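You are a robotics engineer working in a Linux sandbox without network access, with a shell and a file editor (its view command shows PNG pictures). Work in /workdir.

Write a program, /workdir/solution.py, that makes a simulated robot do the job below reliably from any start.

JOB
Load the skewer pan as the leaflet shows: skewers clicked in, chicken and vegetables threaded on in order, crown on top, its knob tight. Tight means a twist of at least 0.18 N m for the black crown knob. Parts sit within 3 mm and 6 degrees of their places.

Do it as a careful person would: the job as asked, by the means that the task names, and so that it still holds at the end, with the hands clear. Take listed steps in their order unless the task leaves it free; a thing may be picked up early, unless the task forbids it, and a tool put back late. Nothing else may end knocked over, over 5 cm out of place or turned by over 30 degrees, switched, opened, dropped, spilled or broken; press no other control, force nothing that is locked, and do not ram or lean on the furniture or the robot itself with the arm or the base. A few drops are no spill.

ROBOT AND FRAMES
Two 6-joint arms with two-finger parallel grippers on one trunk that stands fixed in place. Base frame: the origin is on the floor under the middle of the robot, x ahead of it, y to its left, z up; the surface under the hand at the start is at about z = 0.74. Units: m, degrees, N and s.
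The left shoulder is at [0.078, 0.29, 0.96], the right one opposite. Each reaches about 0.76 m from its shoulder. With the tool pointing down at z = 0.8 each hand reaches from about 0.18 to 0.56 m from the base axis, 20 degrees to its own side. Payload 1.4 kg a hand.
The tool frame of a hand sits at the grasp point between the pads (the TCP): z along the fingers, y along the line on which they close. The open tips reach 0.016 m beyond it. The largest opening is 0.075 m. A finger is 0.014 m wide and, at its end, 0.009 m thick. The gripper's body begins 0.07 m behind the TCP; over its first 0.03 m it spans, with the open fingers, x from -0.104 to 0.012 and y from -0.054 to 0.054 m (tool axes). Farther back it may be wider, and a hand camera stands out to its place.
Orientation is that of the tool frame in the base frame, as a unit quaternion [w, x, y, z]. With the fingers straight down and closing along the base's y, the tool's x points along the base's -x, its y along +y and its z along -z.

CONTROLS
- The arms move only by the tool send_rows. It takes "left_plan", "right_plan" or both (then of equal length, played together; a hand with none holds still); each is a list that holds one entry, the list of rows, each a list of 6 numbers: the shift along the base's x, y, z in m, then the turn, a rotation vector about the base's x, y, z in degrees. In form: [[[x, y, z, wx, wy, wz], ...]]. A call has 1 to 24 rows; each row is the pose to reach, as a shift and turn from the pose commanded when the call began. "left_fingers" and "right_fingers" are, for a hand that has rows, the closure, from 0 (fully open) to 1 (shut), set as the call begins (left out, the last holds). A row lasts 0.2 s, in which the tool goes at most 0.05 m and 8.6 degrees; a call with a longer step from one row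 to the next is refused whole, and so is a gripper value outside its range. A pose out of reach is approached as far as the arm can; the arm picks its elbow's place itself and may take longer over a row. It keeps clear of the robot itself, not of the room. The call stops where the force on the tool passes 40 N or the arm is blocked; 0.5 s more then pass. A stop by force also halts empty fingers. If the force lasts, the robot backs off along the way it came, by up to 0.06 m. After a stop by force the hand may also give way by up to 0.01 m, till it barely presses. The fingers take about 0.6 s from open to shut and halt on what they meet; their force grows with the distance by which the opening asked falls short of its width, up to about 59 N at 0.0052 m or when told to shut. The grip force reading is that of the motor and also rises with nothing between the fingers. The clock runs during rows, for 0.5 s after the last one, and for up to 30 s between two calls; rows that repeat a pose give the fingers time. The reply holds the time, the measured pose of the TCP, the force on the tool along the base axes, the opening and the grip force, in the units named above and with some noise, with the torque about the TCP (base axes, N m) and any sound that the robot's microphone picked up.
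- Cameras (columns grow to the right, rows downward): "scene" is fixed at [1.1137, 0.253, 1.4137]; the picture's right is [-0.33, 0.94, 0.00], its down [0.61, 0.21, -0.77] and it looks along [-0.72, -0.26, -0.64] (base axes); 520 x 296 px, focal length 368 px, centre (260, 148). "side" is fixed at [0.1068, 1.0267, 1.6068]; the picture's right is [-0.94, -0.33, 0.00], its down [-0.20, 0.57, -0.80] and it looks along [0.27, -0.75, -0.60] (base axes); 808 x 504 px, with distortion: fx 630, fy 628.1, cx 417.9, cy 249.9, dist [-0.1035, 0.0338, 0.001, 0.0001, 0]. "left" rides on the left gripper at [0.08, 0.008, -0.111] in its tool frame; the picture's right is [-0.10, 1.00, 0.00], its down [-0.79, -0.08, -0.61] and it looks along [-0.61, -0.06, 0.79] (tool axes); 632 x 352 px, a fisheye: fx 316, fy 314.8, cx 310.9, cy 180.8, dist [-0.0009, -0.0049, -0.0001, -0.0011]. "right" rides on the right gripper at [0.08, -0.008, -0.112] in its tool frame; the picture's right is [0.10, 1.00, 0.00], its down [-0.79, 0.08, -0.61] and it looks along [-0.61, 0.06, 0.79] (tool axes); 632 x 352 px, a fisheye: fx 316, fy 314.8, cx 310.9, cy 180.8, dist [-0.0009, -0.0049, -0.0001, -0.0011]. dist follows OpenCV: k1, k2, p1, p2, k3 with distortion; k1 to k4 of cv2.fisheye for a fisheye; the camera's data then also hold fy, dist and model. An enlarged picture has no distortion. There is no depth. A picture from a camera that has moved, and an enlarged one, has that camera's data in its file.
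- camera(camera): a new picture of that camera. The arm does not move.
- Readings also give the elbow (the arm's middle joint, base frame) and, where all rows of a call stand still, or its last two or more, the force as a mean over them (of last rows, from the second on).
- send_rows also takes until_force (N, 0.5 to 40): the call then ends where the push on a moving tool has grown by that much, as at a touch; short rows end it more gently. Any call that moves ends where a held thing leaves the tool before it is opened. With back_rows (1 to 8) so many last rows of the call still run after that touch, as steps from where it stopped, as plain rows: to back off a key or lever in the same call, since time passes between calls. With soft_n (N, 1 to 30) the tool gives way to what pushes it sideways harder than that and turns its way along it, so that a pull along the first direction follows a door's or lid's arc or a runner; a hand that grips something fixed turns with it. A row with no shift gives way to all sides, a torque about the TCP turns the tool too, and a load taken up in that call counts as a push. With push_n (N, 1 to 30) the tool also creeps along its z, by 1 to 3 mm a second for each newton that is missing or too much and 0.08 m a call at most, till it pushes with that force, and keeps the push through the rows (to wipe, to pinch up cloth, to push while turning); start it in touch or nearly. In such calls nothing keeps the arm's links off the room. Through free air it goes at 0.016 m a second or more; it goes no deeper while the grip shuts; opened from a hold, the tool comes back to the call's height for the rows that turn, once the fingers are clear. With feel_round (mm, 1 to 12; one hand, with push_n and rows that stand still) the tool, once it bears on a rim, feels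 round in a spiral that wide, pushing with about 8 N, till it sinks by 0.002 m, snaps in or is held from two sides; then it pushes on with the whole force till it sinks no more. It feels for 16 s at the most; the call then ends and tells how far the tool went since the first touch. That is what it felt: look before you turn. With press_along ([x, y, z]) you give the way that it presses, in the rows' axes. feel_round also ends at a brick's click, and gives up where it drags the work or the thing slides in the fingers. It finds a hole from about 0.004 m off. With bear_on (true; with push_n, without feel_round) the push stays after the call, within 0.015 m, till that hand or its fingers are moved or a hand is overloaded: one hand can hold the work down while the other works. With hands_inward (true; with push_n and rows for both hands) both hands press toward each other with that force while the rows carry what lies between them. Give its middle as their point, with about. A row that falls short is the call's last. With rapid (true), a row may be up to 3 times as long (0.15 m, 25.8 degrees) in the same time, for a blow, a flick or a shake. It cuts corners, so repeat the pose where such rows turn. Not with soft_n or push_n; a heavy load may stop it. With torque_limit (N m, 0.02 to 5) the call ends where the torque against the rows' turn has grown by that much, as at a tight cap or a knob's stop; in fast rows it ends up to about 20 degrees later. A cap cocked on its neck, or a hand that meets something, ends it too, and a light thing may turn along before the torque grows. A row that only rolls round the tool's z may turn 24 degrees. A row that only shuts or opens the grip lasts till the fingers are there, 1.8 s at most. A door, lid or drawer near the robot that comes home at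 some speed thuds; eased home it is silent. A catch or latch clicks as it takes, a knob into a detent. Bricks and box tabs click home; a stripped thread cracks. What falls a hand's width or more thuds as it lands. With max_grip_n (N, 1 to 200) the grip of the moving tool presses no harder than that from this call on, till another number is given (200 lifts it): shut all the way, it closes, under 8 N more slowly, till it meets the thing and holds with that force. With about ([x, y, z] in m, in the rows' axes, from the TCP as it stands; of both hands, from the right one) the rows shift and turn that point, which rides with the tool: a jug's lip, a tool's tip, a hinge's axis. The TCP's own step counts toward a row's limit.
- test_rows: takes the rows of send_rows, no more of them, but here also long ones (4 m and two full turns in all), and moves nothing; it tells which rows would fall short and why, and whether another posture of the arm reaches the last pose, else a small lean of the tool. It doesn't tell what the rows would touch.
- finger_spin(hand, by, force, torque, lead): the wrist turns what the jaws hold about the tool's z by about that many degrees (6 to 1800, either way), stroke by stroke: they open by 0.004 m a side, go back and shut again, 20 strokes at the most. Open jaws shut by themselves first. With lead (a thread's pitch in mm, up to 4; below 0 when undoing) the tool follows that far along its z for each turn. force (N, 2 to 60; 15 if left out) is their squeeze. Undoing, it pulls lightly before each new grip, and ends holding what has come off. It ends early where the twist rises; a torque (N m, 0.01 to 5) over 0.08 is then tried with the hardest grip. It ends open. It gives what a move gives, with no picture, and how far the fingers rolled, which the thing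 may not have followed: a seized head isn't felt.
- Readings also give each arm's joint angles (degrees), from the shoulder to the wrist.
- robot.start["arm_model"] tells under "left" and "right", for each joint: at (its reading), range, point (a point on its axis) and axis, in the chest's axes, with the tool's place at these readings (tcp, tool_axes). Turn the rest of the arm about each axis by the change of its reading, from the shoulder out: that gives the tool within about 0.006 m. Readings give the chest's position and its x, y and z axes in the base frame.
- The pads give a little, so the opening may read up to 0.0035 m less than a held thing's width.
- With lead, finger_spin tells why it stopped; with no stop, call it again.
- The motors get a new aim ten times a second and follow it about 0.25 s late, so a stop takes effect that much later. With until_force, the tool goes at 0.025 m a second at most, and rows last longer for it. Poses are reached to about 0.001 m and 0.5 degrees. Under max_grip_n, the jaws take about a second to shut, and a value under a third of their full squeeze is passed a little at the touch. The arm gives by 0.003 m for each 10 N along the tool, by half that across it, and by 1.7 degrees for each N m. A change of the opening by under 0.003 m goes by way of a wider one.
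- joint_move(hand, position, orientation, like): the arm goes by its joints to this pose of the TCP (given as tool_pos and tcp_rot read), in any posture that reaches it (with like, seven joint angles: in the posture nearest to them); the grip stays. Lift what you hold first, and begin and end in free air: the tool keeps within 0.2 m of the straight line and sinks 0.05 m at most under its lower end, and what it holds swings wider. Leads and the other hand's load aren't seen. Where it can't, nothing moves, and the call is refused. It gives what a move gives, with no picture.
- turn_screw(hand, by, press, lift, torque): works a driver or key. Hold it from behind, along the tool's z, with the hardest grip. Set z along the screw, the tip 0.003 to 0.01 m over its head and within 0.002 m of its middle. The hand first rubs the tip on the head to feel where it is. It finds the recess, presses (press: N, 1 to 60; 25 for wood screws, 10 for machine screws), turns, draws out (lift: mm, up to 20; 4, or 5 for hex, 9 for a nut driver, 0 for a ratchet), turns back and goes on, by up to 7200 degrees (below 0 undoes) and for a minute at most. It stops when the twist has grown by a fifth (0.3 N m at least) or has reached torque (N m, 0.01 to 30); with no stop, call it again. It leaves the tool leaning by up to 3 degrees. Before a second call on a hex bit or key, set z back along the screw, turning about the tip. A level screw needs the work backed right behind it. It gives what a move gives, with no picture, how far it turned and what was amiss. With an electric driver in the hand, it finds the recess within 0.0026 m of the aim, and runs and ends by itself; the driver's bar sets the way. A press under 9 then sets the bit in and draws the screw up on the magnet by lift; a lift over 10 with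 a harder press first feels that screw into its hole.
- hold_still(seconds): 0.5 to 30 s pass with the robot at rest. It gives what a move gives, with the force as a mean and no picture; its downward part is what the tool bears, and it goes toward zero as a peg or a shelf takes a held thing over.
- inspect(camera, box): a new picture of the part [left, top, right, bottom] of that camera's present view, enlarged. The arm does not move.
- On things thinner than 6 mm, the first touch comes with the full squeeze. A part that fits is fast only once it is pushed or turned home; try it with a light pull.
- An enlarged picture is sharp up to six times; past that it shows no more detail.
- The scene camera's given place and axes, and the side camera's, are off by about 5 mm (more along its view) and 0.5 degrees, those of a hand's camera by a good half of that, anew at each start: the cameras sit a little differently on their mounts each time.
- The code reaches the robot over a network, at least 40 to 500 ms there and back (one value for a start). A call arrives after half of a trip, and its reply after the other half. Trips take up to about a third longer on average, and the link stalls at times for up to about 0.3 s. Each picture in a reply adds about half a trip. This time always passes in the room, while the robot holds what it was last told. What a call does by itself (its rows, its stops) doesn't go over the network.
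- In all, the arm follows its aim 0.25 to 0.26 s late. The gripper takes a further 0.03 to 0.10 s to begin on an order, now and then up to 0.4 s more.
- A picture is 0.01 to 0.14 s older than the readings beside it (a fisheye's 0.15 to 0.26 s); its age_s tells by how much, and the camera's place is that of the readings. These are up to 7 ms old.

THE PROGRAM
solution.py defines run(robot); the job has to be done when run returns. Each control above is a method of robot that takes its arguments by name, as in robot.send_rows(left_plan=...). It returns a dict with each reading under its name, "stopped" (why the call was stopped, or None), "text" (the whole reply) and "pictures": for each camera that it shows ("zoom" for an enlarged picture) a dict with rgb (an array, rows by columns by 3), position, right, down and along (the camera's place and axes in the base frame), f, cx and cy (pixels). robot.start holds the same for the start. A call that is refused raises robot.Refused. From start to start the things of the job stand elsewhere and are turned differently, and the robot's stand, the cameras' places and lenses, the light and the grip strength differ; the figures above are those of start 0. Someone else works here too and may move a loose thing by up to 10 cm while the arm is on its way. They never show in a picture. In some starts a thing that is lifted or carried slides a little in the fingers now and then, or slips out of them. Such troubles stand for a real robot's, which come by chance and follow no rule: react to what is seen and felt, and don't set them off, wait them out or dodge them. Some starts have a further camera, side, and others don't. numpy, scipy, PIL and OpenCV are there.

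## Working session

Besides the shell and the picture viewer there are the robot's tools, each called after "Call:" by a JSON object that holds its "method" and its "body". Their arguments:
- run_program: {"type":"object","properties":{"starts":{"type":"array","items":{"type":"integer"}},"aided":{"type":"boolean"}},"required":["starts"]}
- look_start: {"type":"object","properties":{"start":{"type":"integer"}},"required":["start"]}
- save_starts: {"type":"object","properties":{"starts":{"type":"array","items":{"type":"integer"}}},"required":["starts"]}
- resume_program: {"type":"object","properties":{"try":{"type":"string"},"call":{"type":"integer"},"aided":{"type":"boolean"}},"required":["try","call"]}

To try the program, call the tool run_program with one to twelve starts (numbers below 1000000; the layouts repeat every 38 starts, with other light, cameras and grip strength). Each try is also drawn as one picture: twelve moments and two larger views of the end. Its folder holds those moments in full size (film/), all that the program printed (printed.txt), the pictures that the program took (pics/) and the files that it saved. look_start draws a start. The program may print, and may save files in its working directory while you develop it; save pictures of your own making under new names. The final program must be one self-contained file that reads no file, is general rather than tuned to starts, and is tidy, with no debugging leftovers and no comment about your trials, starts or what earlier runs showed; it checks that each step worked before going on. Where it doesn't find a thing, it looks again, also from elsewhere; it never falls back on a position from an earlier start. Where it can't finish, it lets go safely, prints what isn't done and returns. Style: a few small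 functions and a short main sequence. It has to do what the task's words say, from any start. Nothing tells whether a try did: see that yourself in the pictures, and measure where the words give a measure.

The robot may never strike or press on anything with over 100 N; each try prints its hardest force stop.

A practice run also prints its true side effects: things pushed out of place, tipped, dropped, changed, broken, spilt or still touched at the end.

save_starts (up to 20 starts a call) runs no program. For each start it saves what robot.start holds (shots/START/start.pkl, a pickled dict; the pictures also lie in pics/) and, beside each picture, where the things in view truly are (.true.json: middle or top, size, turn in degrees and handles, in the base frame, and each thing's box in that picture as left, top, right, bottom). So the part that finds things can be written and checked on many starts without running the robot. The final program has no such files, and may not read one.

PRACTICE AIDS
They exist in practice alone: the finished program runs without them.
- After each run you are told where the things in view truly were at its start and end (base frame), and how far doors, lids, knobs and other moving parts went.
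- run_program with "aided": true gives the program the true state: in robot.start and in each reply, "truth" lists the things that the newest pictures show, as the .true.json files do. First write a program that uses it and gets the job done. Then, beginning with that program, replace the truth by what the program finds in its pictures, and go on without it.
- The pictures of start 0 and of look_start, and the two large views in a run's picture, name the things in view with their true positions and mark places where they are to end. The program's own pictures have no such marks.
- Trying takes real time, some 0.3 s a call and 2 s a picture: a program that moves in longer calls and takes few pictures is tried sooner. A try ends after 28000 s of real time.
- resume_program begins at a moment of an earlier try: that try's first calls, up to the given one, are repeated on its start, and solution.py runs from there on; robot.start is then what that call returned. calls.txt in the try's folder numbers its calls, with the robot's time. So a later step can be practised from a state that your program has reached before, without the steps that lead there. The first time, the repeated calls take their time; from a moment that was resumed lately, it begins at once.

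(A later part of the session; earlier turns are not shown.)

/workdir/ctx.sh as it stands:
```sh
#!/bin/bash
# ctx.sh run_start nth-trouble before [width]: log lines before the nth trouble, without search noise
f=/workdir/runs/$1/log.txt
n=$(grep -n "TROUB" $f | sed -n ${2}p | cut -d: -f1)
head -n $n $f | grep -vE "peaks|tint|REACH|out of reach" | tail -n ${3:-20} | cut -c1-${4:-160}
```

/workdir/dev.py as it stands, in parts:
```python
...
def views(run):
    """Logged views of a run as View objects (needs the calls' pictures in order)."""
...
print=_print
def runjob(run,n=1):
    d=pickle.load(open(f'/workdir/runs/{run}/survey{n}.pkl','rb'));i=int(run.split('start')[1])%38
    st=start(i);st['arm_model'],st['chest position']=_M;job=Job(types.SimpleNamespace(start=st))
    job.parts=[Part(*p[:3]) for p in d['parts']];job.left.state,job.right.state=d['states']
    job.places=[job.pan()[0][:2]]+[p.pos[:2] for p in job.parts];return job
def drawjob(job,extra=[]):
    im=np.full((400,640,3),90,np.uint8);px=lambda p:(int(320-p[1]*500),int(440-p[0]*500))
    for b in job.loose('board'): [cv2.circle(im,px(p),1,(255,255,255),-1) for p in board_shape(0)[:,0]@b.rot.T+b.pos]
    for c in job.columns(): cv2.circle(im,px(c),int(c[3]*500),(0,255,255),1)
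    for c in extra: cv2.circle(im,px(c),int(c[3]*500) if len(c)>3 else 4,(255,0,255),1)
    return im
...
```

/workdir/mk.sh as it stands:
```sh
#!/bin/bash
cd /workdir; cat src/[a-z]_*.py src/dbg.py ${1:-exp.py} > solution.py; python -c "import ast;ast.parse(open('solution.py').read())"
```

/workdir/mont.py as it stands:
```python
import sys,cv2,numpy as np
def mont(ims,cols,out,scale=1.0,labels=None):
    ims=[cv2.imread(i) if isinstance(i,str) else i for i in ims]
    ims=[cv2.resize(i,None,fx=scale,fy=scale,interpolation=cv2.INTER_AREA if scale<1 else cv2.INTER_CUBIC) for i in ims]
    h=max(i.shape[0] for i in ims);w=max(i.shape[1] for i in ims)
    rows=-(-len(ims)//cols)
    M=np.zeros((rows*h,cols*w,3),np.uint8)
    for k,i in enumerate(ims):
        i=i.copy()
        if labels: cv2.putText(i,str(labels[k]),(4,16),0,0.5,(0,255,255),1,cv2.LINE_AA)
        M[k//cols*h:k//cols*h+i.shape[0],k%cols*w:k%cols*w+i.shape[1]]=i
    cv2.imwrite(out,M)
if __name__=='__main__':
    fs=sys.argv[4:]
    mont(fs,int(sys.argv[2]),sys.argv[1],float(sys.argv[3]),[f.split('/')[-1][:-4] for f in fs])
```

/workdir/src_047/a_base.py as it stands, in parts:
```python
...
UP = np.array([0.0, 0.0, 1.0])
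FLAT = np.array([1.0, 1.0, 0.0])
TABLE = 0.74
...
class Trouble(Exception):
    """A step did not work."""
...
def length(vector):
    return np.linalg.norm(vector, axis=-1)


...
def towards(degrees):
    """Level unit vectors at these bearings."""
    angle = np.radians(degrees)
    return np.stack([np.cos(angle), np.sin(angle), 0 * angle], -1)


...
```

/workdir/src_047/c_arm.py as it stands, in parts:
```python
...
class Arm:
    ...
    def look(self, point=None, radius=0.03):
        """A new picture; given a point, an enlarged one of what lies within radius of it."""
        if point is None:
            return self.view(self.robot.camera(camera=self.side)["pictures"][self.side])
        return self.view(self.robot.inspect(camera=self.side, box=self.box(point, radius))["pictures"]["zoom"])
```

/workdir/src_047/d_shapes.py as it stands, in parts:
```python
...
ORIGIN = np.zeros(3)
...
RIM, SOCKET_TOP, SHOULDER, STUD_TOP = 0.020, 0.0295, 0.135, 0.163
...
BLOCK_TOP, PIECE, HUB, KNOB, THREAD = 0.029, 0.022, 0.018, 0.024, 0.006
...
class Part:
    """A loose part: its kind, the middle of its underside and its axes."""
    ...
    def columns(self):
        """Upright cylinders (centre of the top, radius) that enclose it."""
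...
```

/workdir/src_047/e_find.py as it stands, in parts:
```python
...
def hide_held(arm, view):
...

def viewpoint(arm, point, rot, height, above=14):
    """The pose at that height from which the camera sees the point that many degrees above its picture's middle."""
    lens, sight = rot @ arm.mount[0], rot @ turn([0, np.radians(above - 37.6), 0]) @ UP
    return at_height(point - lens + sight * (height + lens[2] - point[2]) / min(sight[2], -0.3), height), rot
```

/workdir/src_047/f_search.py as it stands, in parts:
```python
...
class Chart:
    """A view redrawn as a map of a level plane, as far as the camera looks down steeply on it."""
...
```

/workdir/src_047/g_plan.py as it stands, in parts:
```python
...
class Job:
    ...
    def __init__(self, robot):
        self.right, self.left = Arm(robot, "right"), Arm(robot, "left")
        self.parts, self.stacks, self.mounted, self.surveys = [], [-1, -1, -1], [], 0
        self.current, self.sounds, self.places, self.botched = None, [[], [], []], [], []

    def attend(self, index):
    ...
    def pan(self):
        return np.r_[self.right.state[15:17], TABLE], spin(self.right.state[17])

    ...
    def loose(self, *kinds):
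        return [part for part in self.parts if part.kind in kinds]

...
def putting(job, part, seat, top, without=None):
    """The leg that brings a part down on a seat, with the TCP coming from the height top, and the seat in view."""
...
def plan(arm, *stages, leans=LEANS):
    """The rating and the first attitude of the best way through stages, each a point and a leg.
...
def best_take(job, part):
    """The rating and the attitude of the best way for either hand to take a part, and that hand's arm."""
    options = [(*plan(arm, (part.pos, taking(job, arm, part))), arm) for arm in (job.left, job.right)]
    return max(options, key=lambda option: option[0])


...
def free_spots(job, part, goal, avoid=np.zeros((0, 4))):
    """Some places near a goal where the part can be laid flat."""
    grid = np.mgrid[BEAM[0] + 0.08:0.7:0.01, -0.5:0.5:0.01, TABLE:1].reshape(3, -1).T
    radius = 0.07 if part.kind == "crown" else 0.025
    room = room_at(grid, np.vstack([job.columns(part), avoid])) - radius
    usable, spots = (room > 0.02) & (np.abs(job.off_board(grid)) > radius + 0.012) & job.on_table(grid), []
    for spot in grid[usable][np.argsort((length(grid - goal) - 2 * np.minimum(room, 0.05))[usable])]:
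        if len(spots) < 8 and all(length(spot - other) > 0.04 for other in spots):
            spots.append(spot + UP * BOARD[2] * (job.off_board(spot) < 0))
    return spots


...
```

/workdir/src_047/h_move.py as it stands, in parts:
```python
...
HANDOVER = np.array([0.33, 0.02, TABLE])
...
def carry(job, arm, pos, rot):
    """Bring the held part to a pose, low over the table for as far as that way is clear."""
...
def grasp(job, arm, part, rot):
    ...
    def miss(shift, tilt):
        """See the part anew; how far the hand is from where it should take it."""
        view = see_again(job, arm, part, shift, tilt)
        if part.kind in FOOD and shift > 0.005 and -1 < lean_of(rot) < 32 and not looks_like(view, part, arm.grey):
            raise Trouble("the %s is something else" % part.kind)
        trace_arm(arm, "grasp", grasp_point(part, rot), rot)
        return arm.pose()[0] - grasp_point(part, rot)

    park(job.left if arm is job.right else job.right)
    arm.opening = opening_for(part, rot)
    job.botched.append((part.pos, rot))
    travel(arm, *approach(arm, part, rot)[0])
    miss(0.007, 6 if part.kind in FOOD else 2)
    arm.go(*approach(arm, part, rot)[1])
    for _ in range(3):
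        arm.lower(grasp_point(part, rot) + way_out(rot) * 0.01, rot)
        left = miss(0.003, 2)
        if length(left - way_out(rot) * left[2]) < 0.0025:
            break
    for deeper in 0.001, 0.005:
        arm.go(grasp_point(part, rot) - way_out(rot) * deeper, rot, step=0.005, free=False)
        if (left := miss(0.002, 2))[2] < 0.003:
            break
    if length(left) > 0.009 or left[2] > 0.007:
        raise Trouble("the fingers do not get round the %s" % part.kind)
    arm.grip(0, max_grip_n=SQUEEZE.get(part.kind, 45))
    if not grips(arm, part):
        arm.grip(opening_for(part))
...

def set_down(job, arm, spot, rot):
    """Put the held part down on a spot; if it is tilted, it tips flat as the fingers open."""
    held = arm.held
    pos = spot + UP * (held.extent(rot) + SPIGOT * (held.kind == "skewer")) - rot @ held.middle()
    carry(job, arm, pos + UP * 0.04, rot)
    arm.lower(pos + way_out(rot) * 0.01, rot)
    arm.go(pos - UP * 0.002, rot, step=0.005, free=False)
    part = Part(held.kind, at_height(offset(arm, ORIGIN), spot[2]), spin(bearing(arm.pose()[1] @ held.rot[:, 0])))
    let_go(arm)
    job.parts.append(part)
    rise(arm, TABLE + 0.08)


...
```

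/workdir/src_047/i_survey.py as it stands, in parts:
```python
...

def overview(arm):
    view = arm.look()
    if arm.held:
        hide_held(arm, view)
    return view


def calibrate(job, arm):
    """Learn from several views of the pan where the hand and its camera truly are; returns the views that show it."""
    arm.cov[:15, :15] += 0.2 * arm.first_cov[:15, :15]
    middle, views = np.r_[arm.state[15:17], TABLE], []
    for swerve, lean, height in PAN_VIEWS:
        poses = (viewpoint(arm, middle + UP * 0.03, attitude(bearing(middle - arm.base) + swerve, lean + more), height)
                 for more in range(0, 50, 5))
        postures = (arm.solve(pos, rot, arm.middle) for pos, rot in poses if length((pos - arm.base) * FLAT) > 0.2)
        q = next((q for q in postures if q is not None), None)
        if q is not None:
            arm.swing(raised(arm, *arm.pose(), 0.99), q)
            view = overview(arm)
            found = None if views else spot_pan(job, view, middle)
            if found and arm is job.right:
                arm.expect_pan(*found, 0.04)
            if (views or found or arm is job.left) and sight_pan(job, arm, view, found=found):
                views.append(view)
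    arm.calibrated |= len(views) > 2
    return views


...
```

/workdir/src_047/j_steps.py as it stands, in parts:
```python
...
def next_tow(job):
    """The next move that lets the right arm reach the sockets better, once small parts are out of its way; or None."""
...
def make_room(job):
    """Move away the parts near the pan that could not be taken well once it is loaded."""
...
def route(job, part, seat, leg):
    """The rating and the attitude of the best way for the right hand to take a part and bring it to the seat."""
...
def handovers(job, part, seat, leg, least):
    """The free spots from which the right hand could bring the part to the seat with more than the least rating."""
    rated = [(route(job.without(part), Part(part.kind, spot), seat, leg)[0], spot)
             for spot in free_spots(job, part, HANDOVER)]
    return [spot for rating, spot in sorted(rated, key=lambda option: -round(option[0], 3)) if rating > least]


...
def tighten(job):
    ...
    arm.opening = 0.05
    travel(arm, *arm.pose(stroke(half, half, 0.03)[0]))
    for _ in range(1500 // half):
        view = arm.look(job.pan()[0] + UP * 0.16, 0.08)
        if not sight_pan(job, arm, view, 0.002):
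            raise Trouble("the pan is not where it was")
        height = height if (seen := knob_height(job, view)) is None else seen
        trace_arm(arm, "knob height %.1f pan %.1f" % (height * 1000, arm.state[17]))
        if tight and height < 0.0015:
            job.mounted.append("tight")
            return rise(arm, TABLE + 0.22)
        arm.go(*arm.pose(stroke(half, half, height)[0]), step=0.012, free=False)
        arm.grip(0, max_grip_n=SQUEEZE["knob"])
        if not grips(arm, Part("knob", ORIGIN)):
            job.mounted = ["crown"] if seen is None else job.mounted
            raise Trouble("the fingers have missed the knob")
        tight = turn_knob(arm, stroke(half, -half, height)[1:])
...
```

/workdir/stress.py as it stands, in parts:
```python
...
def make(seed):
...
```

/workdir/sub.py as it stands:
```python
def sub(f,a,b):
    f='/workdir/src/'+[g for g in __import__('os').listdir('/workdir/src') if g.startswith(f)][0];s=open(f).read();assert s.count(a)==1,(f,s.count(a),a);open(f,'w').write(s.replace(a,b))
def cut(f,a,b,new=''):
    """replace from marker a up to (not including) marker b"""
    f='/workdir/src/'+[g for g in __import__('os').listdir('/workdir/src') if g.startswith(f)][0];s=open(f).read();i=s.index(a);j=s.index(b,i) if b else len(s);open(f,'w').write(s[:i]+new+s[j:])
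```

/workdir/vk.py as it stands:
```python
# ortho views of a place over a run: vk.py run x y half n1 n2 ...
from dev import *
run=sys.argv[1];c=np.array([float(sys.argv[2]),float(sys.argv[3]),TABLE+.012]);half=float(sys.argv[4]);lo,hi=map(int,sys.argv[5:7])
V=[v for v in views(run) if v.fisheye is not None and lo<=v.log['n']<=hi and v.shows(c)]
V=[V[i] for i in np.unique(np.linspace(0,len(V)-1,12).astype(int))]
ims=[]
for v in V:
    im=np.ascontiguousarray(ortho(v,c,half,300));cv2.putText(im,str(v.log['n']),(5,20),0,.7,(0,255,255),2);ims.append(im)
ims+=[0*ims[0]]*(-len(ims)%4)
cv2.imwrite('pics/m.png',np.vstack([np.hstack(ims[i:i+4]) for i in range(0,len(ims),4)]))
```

View /workdir/pics/m.png

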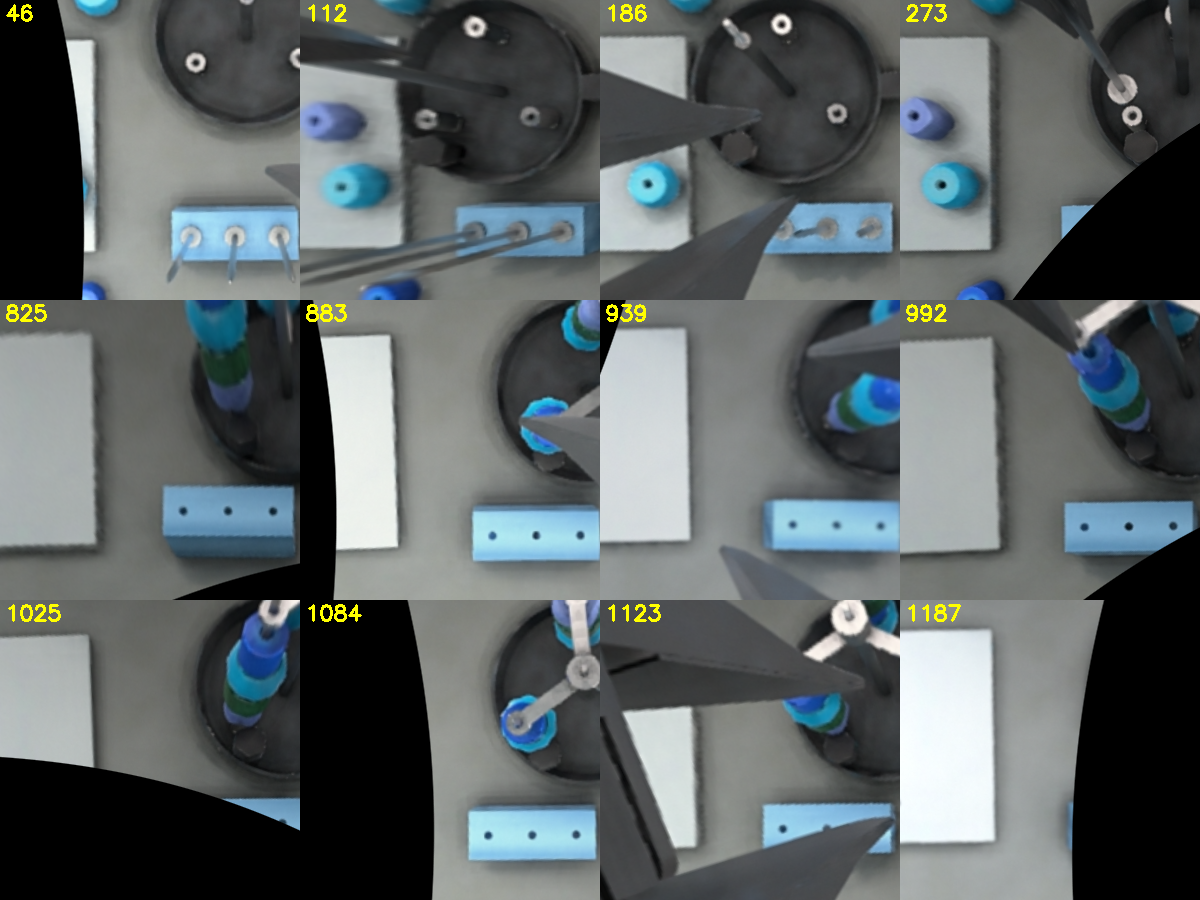

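```bash
cd /workdir; ./ctx.sh 047_start156 1 9 130 | grep -vE "face"; echo; ./ctx.sh 047_start156 3 18 130| grep -vE "face"; echo; ./ctx.sh 047_start168 1 18 130| grep -vE "face"; echo; ./ctx.sh 047_start168 2 10 150; echo; ./ctx.sh 047_start161 1 7 150; for r in 156 168; do grep -B22 "get round" runs/047_start$r/log.txt | grep "^plan"; done
```

```text
  grasp t 789.2 err [ 4.2 -1.4 11.3] [ 0.1 -0.2  0.3] F [2.0, 0.5, 4.1] gap 0.0579 []
  [307] chicken 0.69 [215.2  68.2 743.3] [  3.1 -10.5   1.3]
  grasp t 791.9 err [1.8 0.3 7.5] [ 0.0 -0.2  0.2] F [4.5, 1.1, 9.1] gap 0.0576 []
  [309] chicken 0.66 [215.5  67.8 743.3] [  3.1 -11.0   1.3]
  grasp t 794.5 err [1.7 0.3 7.4] [-0.1 -0.2  0.3] F [4.1, 1.5, 11.4] gap 0.0573 []
TROUBLE the fingers do not get round the chicken

STEP squash on skewer 1 1483.9
plan pass right [(-29, 15)]
  [576] squash 0.74 [176.3 -33.4 741.5] [-1.2 -2.1  0.1]
  grasp t 1490.8 err [77.1 22.6 69.6] [ 0.6 -1.2 -0.3] F [-8.0, -8.3, 1.6] gap 0.0671 []
  [578] squash 0.71 [176.5 -33.3 738.8] [-0.5  0.1  0.1]
  grasp t 1496.2 err [ 5.9  0.4 15.3] [-0.1 -0.7 -0.1] F [1.9, 0.4, 3.8] gap 0.0671 []
  [580] squash 0.78 [176.8 -33.2 738.7] [-0.5 -0.2  0.1]
  grasp t 1499.9 err [ 5.8 -0.2 12.5] [-0.0 -0.2 -0.1] F [0.8, -0.8, 3.6] gap 0.0671 []
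  [582] squash 0.81 [176.3 -33.2 739.1] [-0.4 -0.2  0.1]
  grasp t 1502.6 err [1.5 0.4 8.7] [ 0.3  0.4 -0.5] F [4.1, -0.3, 8.5] gap 0.0668 []
  [584] squash 0.78 [176.1 -33.0 739.3] [-0.5 -0.1  0.1]
  grasp t 1505.4 err [1.4 0.5 8.2] [ 0.4  0.5 -0.5] F [4.2, -1.3, 12.1] gap 0.0669 []
TROUBLE the fingers do not get round the squash

  grasp t 609.0 err [ 9.2 70.8 68.4] [0.3 0.2 0.0] F [-1.6, 0.5, 4.0] gap 0.0585 []
  [255] chicken 0.81 [236.6 370.8 742.6] [-0.7  3.9 -0.1]
  grasp t 613.5 err [ 2.8  6.8 23.5] [-0.7 -1.2  1.0] F [-3.0, 4.8, 11.2] gap 0.0581 []
  [257] chicken 0.72 [235.7 369.8 742.0] [-0.4  2.9 -0.1]
  grasp t 616.5 err [ 4.4  8.9 23.0] [-1.0 -1.2  0.6] F [-2.8, 6.3, 15.5] gap 0.0581 []
  [259] chicken 0.66 [235.4 369.4 741.4] [-0.5  2.0 -0.1]
  grasp t 619.5 err [ 3.9  6.2 22.8] [-1.0 -1.2  0.7] F [-4.0, 8.6, 16.5] gap 0.0581 []
  [261] chicken 0.71 [236.0 369.5 741.6] [-0.1  2.1 -0.1]
  grasp t 622.2 err [ 5.8  3.5 21.1] [-0.7 -2.4  0.8] F [-5.6, 9.1, 24.7] gap 0.0581 []
  [263] chicken 0.71 [235.5 370.0 741.5] [ 0.5  1.8 -0.1]
  grasp t 624.9 err [12.2 -5.5 20.4] [-1.4 -3.9  0.2] F [-3.7, 4.4, 26.2] gap 0.0583 []
TROUBLE the fingers do not get round the chicken

  grasp t 1093.6 err [-16.2 -13.2  59.9] [-0.1  0.3 -0.2] F [-0.5, 0.1, 3.6] gap 0.0644 []
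  [435] chicken 0.71 [335.8  -9.8 742.7] [  8.3   4.7 -59.5]
  [436] face 0.79 [336.1  -9.2 744.4] [  7.5   5.1 -59.6]
  grasp t 1097.8 err [-1.2 -1.5  7.9] [0.0 0.2 0.2] F [1.0, -0.4, 3.5] gap 0.0644 []
  [437] chicken 0.71 [335.3  -9.1 742.9] [  8.1   5.3 -59.5]
  [438] face 0.82 [335.7  -8.6 744.4] [  7.0   5.0 -59.6]
  grasp t 1099.7 err [-0.8 -1.9  2.5] [-0.1  0.2  0.1] F [-1.2, -2.2, 7.6] gap 0.0643 []
  lifted t 1103.1 p [334.6 -15.1 799.5] F [-0.1, -0.3, -5.9] gap 0.0388 []
plan deliver [(23, 46)]
TROUBLE the right arm does not reach [ 0.6 -0.2  0.9]

PARTS 19 ['bloc 0.73 t0 [ 397.0 -203.0]', 'crow 0.85 t0 15', 'knob 0.83 t0 [ 561.0 -402.0]', 'skew 0.96 t0 0', 'skew 0.90 t0 1', 'skew 0.68 t0 45', 'c
plan clutch [(-29, -105)]
  [60] pan 0.93 [ 581.9 -184.8  739.7] [ -0.3  -0.3 -84.2]
  clutch t 162.9 err [-0.7 -0.2  0.8] [-0.1  0.1  0.1] F [-0.2, -2.2, 3.8] gap 0.0277 []
  [61] pan 0.90 [ 584.5 -184.0  740.3] [  0.1   0.1 -84.2]
  clutch t 166.2 err [ 0.6 -5.8 12.8] [ 0.2  0.8 -1.0] F [-12.2, -4.2, 12.2] gap 0.0273 []
TROUBLE the fingers are in the way of something
plan pass left [(-20, -15)]
plan pass right [(-29, 15)]
plan pass left [(-32, 90)]
```

```bash
cd /workdir; cat > t5.py <<'E'
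from dev import *
for d in sorted(glob.glob('runs/04[67]_start*')):
    run=d.split('/')[1];job=runjob(run);V=[v for v in views(run) if v.fisheye is not None][:20]
    S=free_spots(job,Part('knob',ORIGIN),HANDOVER)+free_spots(job,Part('knob',ORIGIN),job.pan()[0]);a=[];b=[];c=[]
    for v in V[7:17]:
        ch=Chart(v,0)
        def stat(p):
            m=(length((ch.points-p)*FLAT)<.03)&(ch.clear>.5)
            return (np.percentile(ch.light[m],30),np.percentile(ch.colour[m],80)) if m.sum()>300 else None
        a+=filter(None,map(stat,S));b+=filter(None,[stat(job.pan()[0]+.07*towards(t)) for t in range(0,360,60)])
    a,b=np.array(a),np.array(b)
    print(run,'free light',np.percentile(a[:,0],[0,10,50])*100,'col',np.percentile(a[:,1],[50,90,100])*100,'pan',np.percentile(b[:,0],[10,50,90])*100 if len(b) else '')
E
timeout 550 python t5.py
```

```text
046_start152 free light [ 95.96 104.09 116.67] col [2.51 4.23 8.15] pan [38.68 47.37 59.17]
046_start153 free light [ 94.19 103.48 137.61] col [3.70 6.94 7.01] pan [38.11 48.28 57.07]
046_start154 free light [102.04 108.00 159.70] col [3.95 4.82 6.59] pan [35.20 47.47 58.18]
046_start155 free light [101.09 113.40 124.41] col [ 2.80  5.09 25.50] pan [41.09 49.80 58.81]
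046_start167 free light [ 95.56 104.91 187.74] col [ 4.30  6.91 11.39] pan [38.55 43.12 52.15]
046_start172 free light [ 49.50 103.12 124.46] col [4.09 5.12 7.79] pan [37.78 51.90 64.29]
046_start173 free light [ 95.12 101.11 114.88] col [ 3.45  7.17 21.61] pan [38.74 50.45 69.05]
046_start176 free light [ 89.76 102.25 164.97] col [2.96 4.37 5.36] pan [35.87 49.52 57.10]
046_start177 free light [ 60.00 105.24 114.46] col [3.66 7.40 7.79] pan [36.05 46.15 58.89]
046_start187 free light [ 92.78  99.53 110.85] col [1.82 3.52 9.42] pan [37.35 48.87 54.36]
047_start156 free light [ 97.39 114.79 170.59] col [3.75 6.03 7.65] pan [38.63 48.19 60.60]
047_start157 free light [ 99.15 105.98 119.72] col [2.26 4.97 7.63] pan [39.00 45.88 55.87]
047_start158 free light [101.61 107.79 160.00] col [4.03 7.02 7.41] pan [40.26 50.25 62.14]
047_start159 free light [100.81 105.17 116.85] col [2.84 6.20 7.24] pan [36.56 45.88 55.44]
047_start160 free light [ 75.93  95.72 124.16] col [3.57 4.98 5.59] pan [36.96 47.89 58.92]
047_start161 free light [100.00 108.33 122.93] col [4.00 7.36 8.12] pan [39.70 48.62 64.51]
047_start162 free light [ 52.80  99.40 123.73] col [ 3.10  7.34 23.98] pan [39.78 49.76 60.39]
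047_start163 free light [ 97.39 101.97 119.05] col [ 2.74  4.95 32.46] pan [39.07 50.89 60.46]
047_start164 free light [ 91.43 110.36 127.05] col [3.59 6.80 8.54] pan [37.39 45.35 56.04]
047_start165 free light [103.77 110.27 123.78] col [2.57 4.39 5.16] pan [39.26 48.45 61.45]
047_start166 free light [104.60 112.23 123.53] col [2.16 5.92 8.71] pan [39.74 51.03 59.74]
047_start168 free light [ 96.38 102.56 117.86] col [2.55 4.90 5.25] pan [36.41 44.13 65.44]
```

```bash
cd /workdir; python - <<'E'
from sub import *
sub('h_','''def set_down(job, arm, spot, rot):''','''def is_vacant(view, spot):
    """Whether the ground at a spot shows neither the dark of the pan nor the colour of food."""
    chart = Chart(view, spot[2] - TABLE)
    near = (length(chart.points - spot) < 0.02) & (chart.clear > 0.5)
    trace_vacant(view, chart, near)
    return near.sum() < 60 or np.median(chart.light[near]) > 0.68 and np.median(chart.colour[near]) < 0.3


def set_down(job, arm, spot, rot):''')
sub('h_','''    carry(job, arm, pos + UP * 0.04, rot)
''','''    carry(job, arm, pos + UP * 0.04, rot)
    if len(job.occupied) < 3 and not is_vacant(overview(arm), spot):
        job.occupied.append([*spot, 0.02])
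        raise Trouble("something lies where the %s was to go" % held.kind)
''')
sub('g_','''        self.current, self.sounds, self.places, self.botched = None, [[], [], []], [], []
''','''        self.current, self.sounds = None, [[], [], []]
        self.places, self.botched, self.occupied = [], [], []
''')
sub('g_','np.vstack([job.columns(part), avoid])','np.vstack([job.columns(part), avoid, *job.occupied])')
cut('i_','def overview','def calibrate')
sub('e_','def viewpoint','''def overview(arm):
    """A whole picture without the held part."""
    view = arm.look()
    if arm.held:
        hide_held(arm, view)
    return view


def viewpoint''')
sub('h_','''        left = miss(0.003, 2)
''','''        left = miss(0.003, 2)
        if left[2] > 0.018 and arm.reply[arm.side + "_wrist_force"][2] > 10:
            raise Trouble("the hand meets something beside the %s" % part.kind)
''')
sub('j_','height < 0.0015','height < 0.0025')
sub('dbg','TRUE={}','''TRUE={}
def trace_vacant(view,ch,near): print('  vacant',near.sum(),*([int(100*np.median(x[near])) for x in (ch.light,ch.colour)] if near.any() else []))''')
E
cat > t2.py <<'E'
from stress import *
job,tag=make(25)
k=job.loose('knob')[0];P(k.pos*1000,job.pan()[0]*1000)
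for shift,twist in islice(iter(lambda: next_tow(job),None),3): job.right.state[15:]+=[*shift[:2],twist]
make_room(job);P(out)
loaded=copy(job);loaded.stacks=[4]*3
k=job.loose('knob')[0];P(k.pos*1000,job.pan()[0]*1000,best_take(loaded,k)[0]*1000,best_take(job,k)[0]*1000)
cv2.imwrite('pics/m.png',cv2.resize(drawjob(job,[k.pos]),None,fx=1.5,fy=1.5))
job.parts=job.loose('knob','board','block');job.stacks=[4]*3;job.mounted=['crown']
seat=job.pan()[0]+UP*(SHOULDER+HUB);leg=putting(job,Part('knob',seat),seat,TABLE+.21)
P('route',route(job,k,seat,leg)[0]*1000,'take',best_take(job,k)[0]*1000,'deliver',plan(job.right,(seat,leg))[0]*1000,np.array(handovers(job,k,seat,leg,0))*1000)
E
timeout 500 python t2.py; cat stress_?.log | wc -l;  cat stress_?.log | grep -v " OK " | cut -c1-100
```

```text
[709.24  18.47 741.62] [523.27 -45.89 740.00]
[]
[709.24  18.47 741.62] [470.67 -74.76 740.00] 0.3 0.3
route 0.3 take 0.3 deliver 14.96274317853269 [[350.00 130.00 750.00]
 [330.00 170.00 750.00]
 [370.00 170.00 750.00]
 [300.00  60.00 740.00]
 [390.00 130.00 750.00]
 [380.00  50.00 740.00]
 [430.00 130.00 750.00]
 [410.00 170.00 750.00]]
49
37 [15]
37 [15]
25 L26 squash FAIL no knob is found within reach 188s  (s60 t0) pan0.47 rem0| | ske30, ske15, ske10,
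```

View /workdir/pics/m.png

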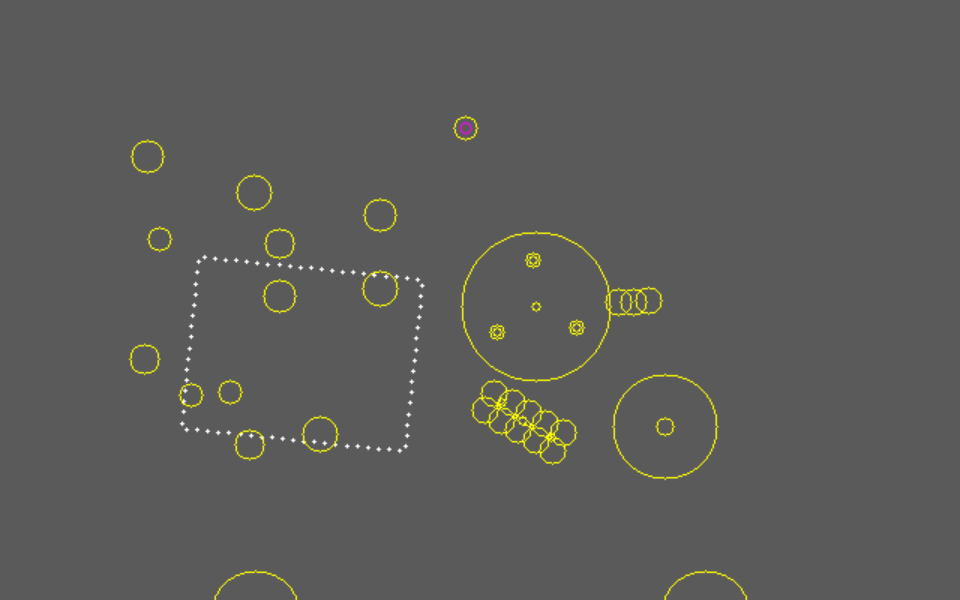

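```bash
cd /workdir; grep -E "PARTS|Not done|loaded" runs/*_start26/log.txt | awk '/PARTS/{n=split($0,a,"knob"); print "PARTS", substr(a[2],1,30); next} {print substr($0,1,110)}'; python vk.py 040_start26 .6 -.1 .25 0 60; python final.py /tmp/final_test.py; ./mk.sh; rm -rf src_048; cp -r src src_048
```

```text
PARTS  0.59 t0 [ 520.0 -314.0]', 'sq
PARTS  0.67 t0 [ 534.0 -306.0]']
PARTS  0.59 t0 [ 537.0 -315.0]']
PARTS  0.81 t0 [ 543.0 -310.0]', 'bl
PARTS  0.80 t0 [ 537.0 -317.0]']
PARTS  0.61 t0 [ 551.0 -319.0]']
PARTS  0.81 t0 [ 534.0 -319.0]', 'ch
Not done: carrot on skewer 3, squash on skewer 1, crown, knob, tight
unused attr heard
unused attr heard
unused attr heard
long 1151     """Like best_take, for a hand that can also set the part upright on the first goal possible; None if there is none."""
1980 linesTraceback (most recent call last):
  File "/workdir/vk.py", line 4, in <module>
    V=[v for v in views(run) if v.fisheye is not None and lo<=v.log['n']<=hi and v.shows(c)]
                  ~~~~~^^^^^
  File "/workdir/dev.py", line 25, in views
    files=[files[np.searchsorted(cs,l['n'],'right')-1] for l in log] if len(files)!=len(log) else files
           ~~~~~^^^^^^^^^^^^^^^^^^^^^^^^^^^^^^^^^^^^^^
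IndexError: list index out of range
```

View /workdir/pics/m.png

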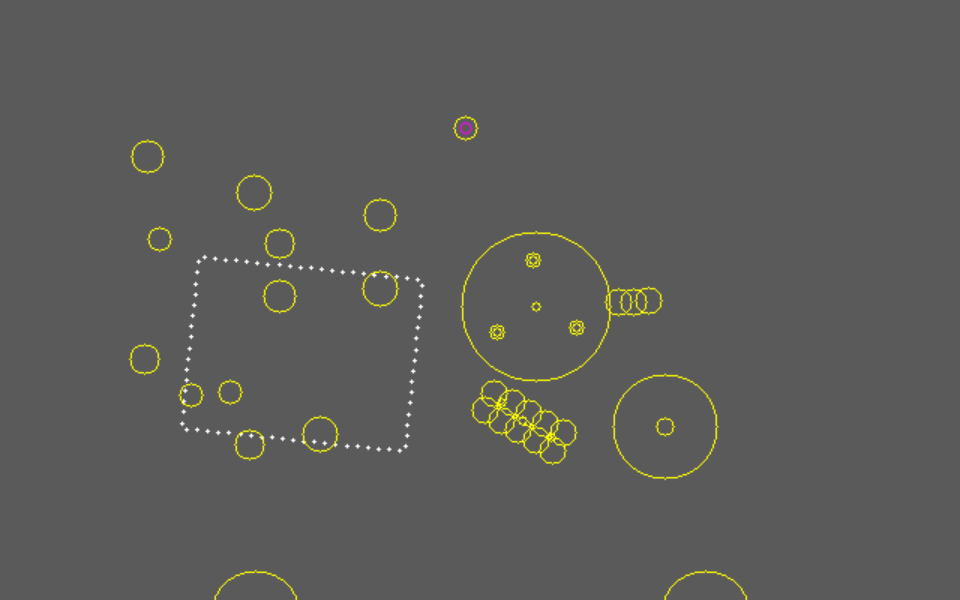

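```bash
cd /workdir; python - <<'E'
from sub import *
sub('g_','''    """Like best_take, for a hand that can also set the part upright on the first goal possible; None if there is none."""''','''    """Like best_take, for a hand that can also set the part upright on one of the goals; None if neither can."""''')
E
./mk.sh; python - <<'E'
from dev import *
v=[v for v in views('047_start157') if v.fisheye is not None and v.log['n'] in range(100,120)][:3]
trace_vacant.__globals__['print']=print
for w in v: print(is_vacant(w,np.array([.43,-.02,TABLE])),is_vacant(w,np.array([.3,0.,TABLE])))
E
```

```text
  vacant 0
  vacant 0
True True
  vacant 313 46 3
  vacant 0
False True
  vacant 120 56 3
  vacant 0
False True
```

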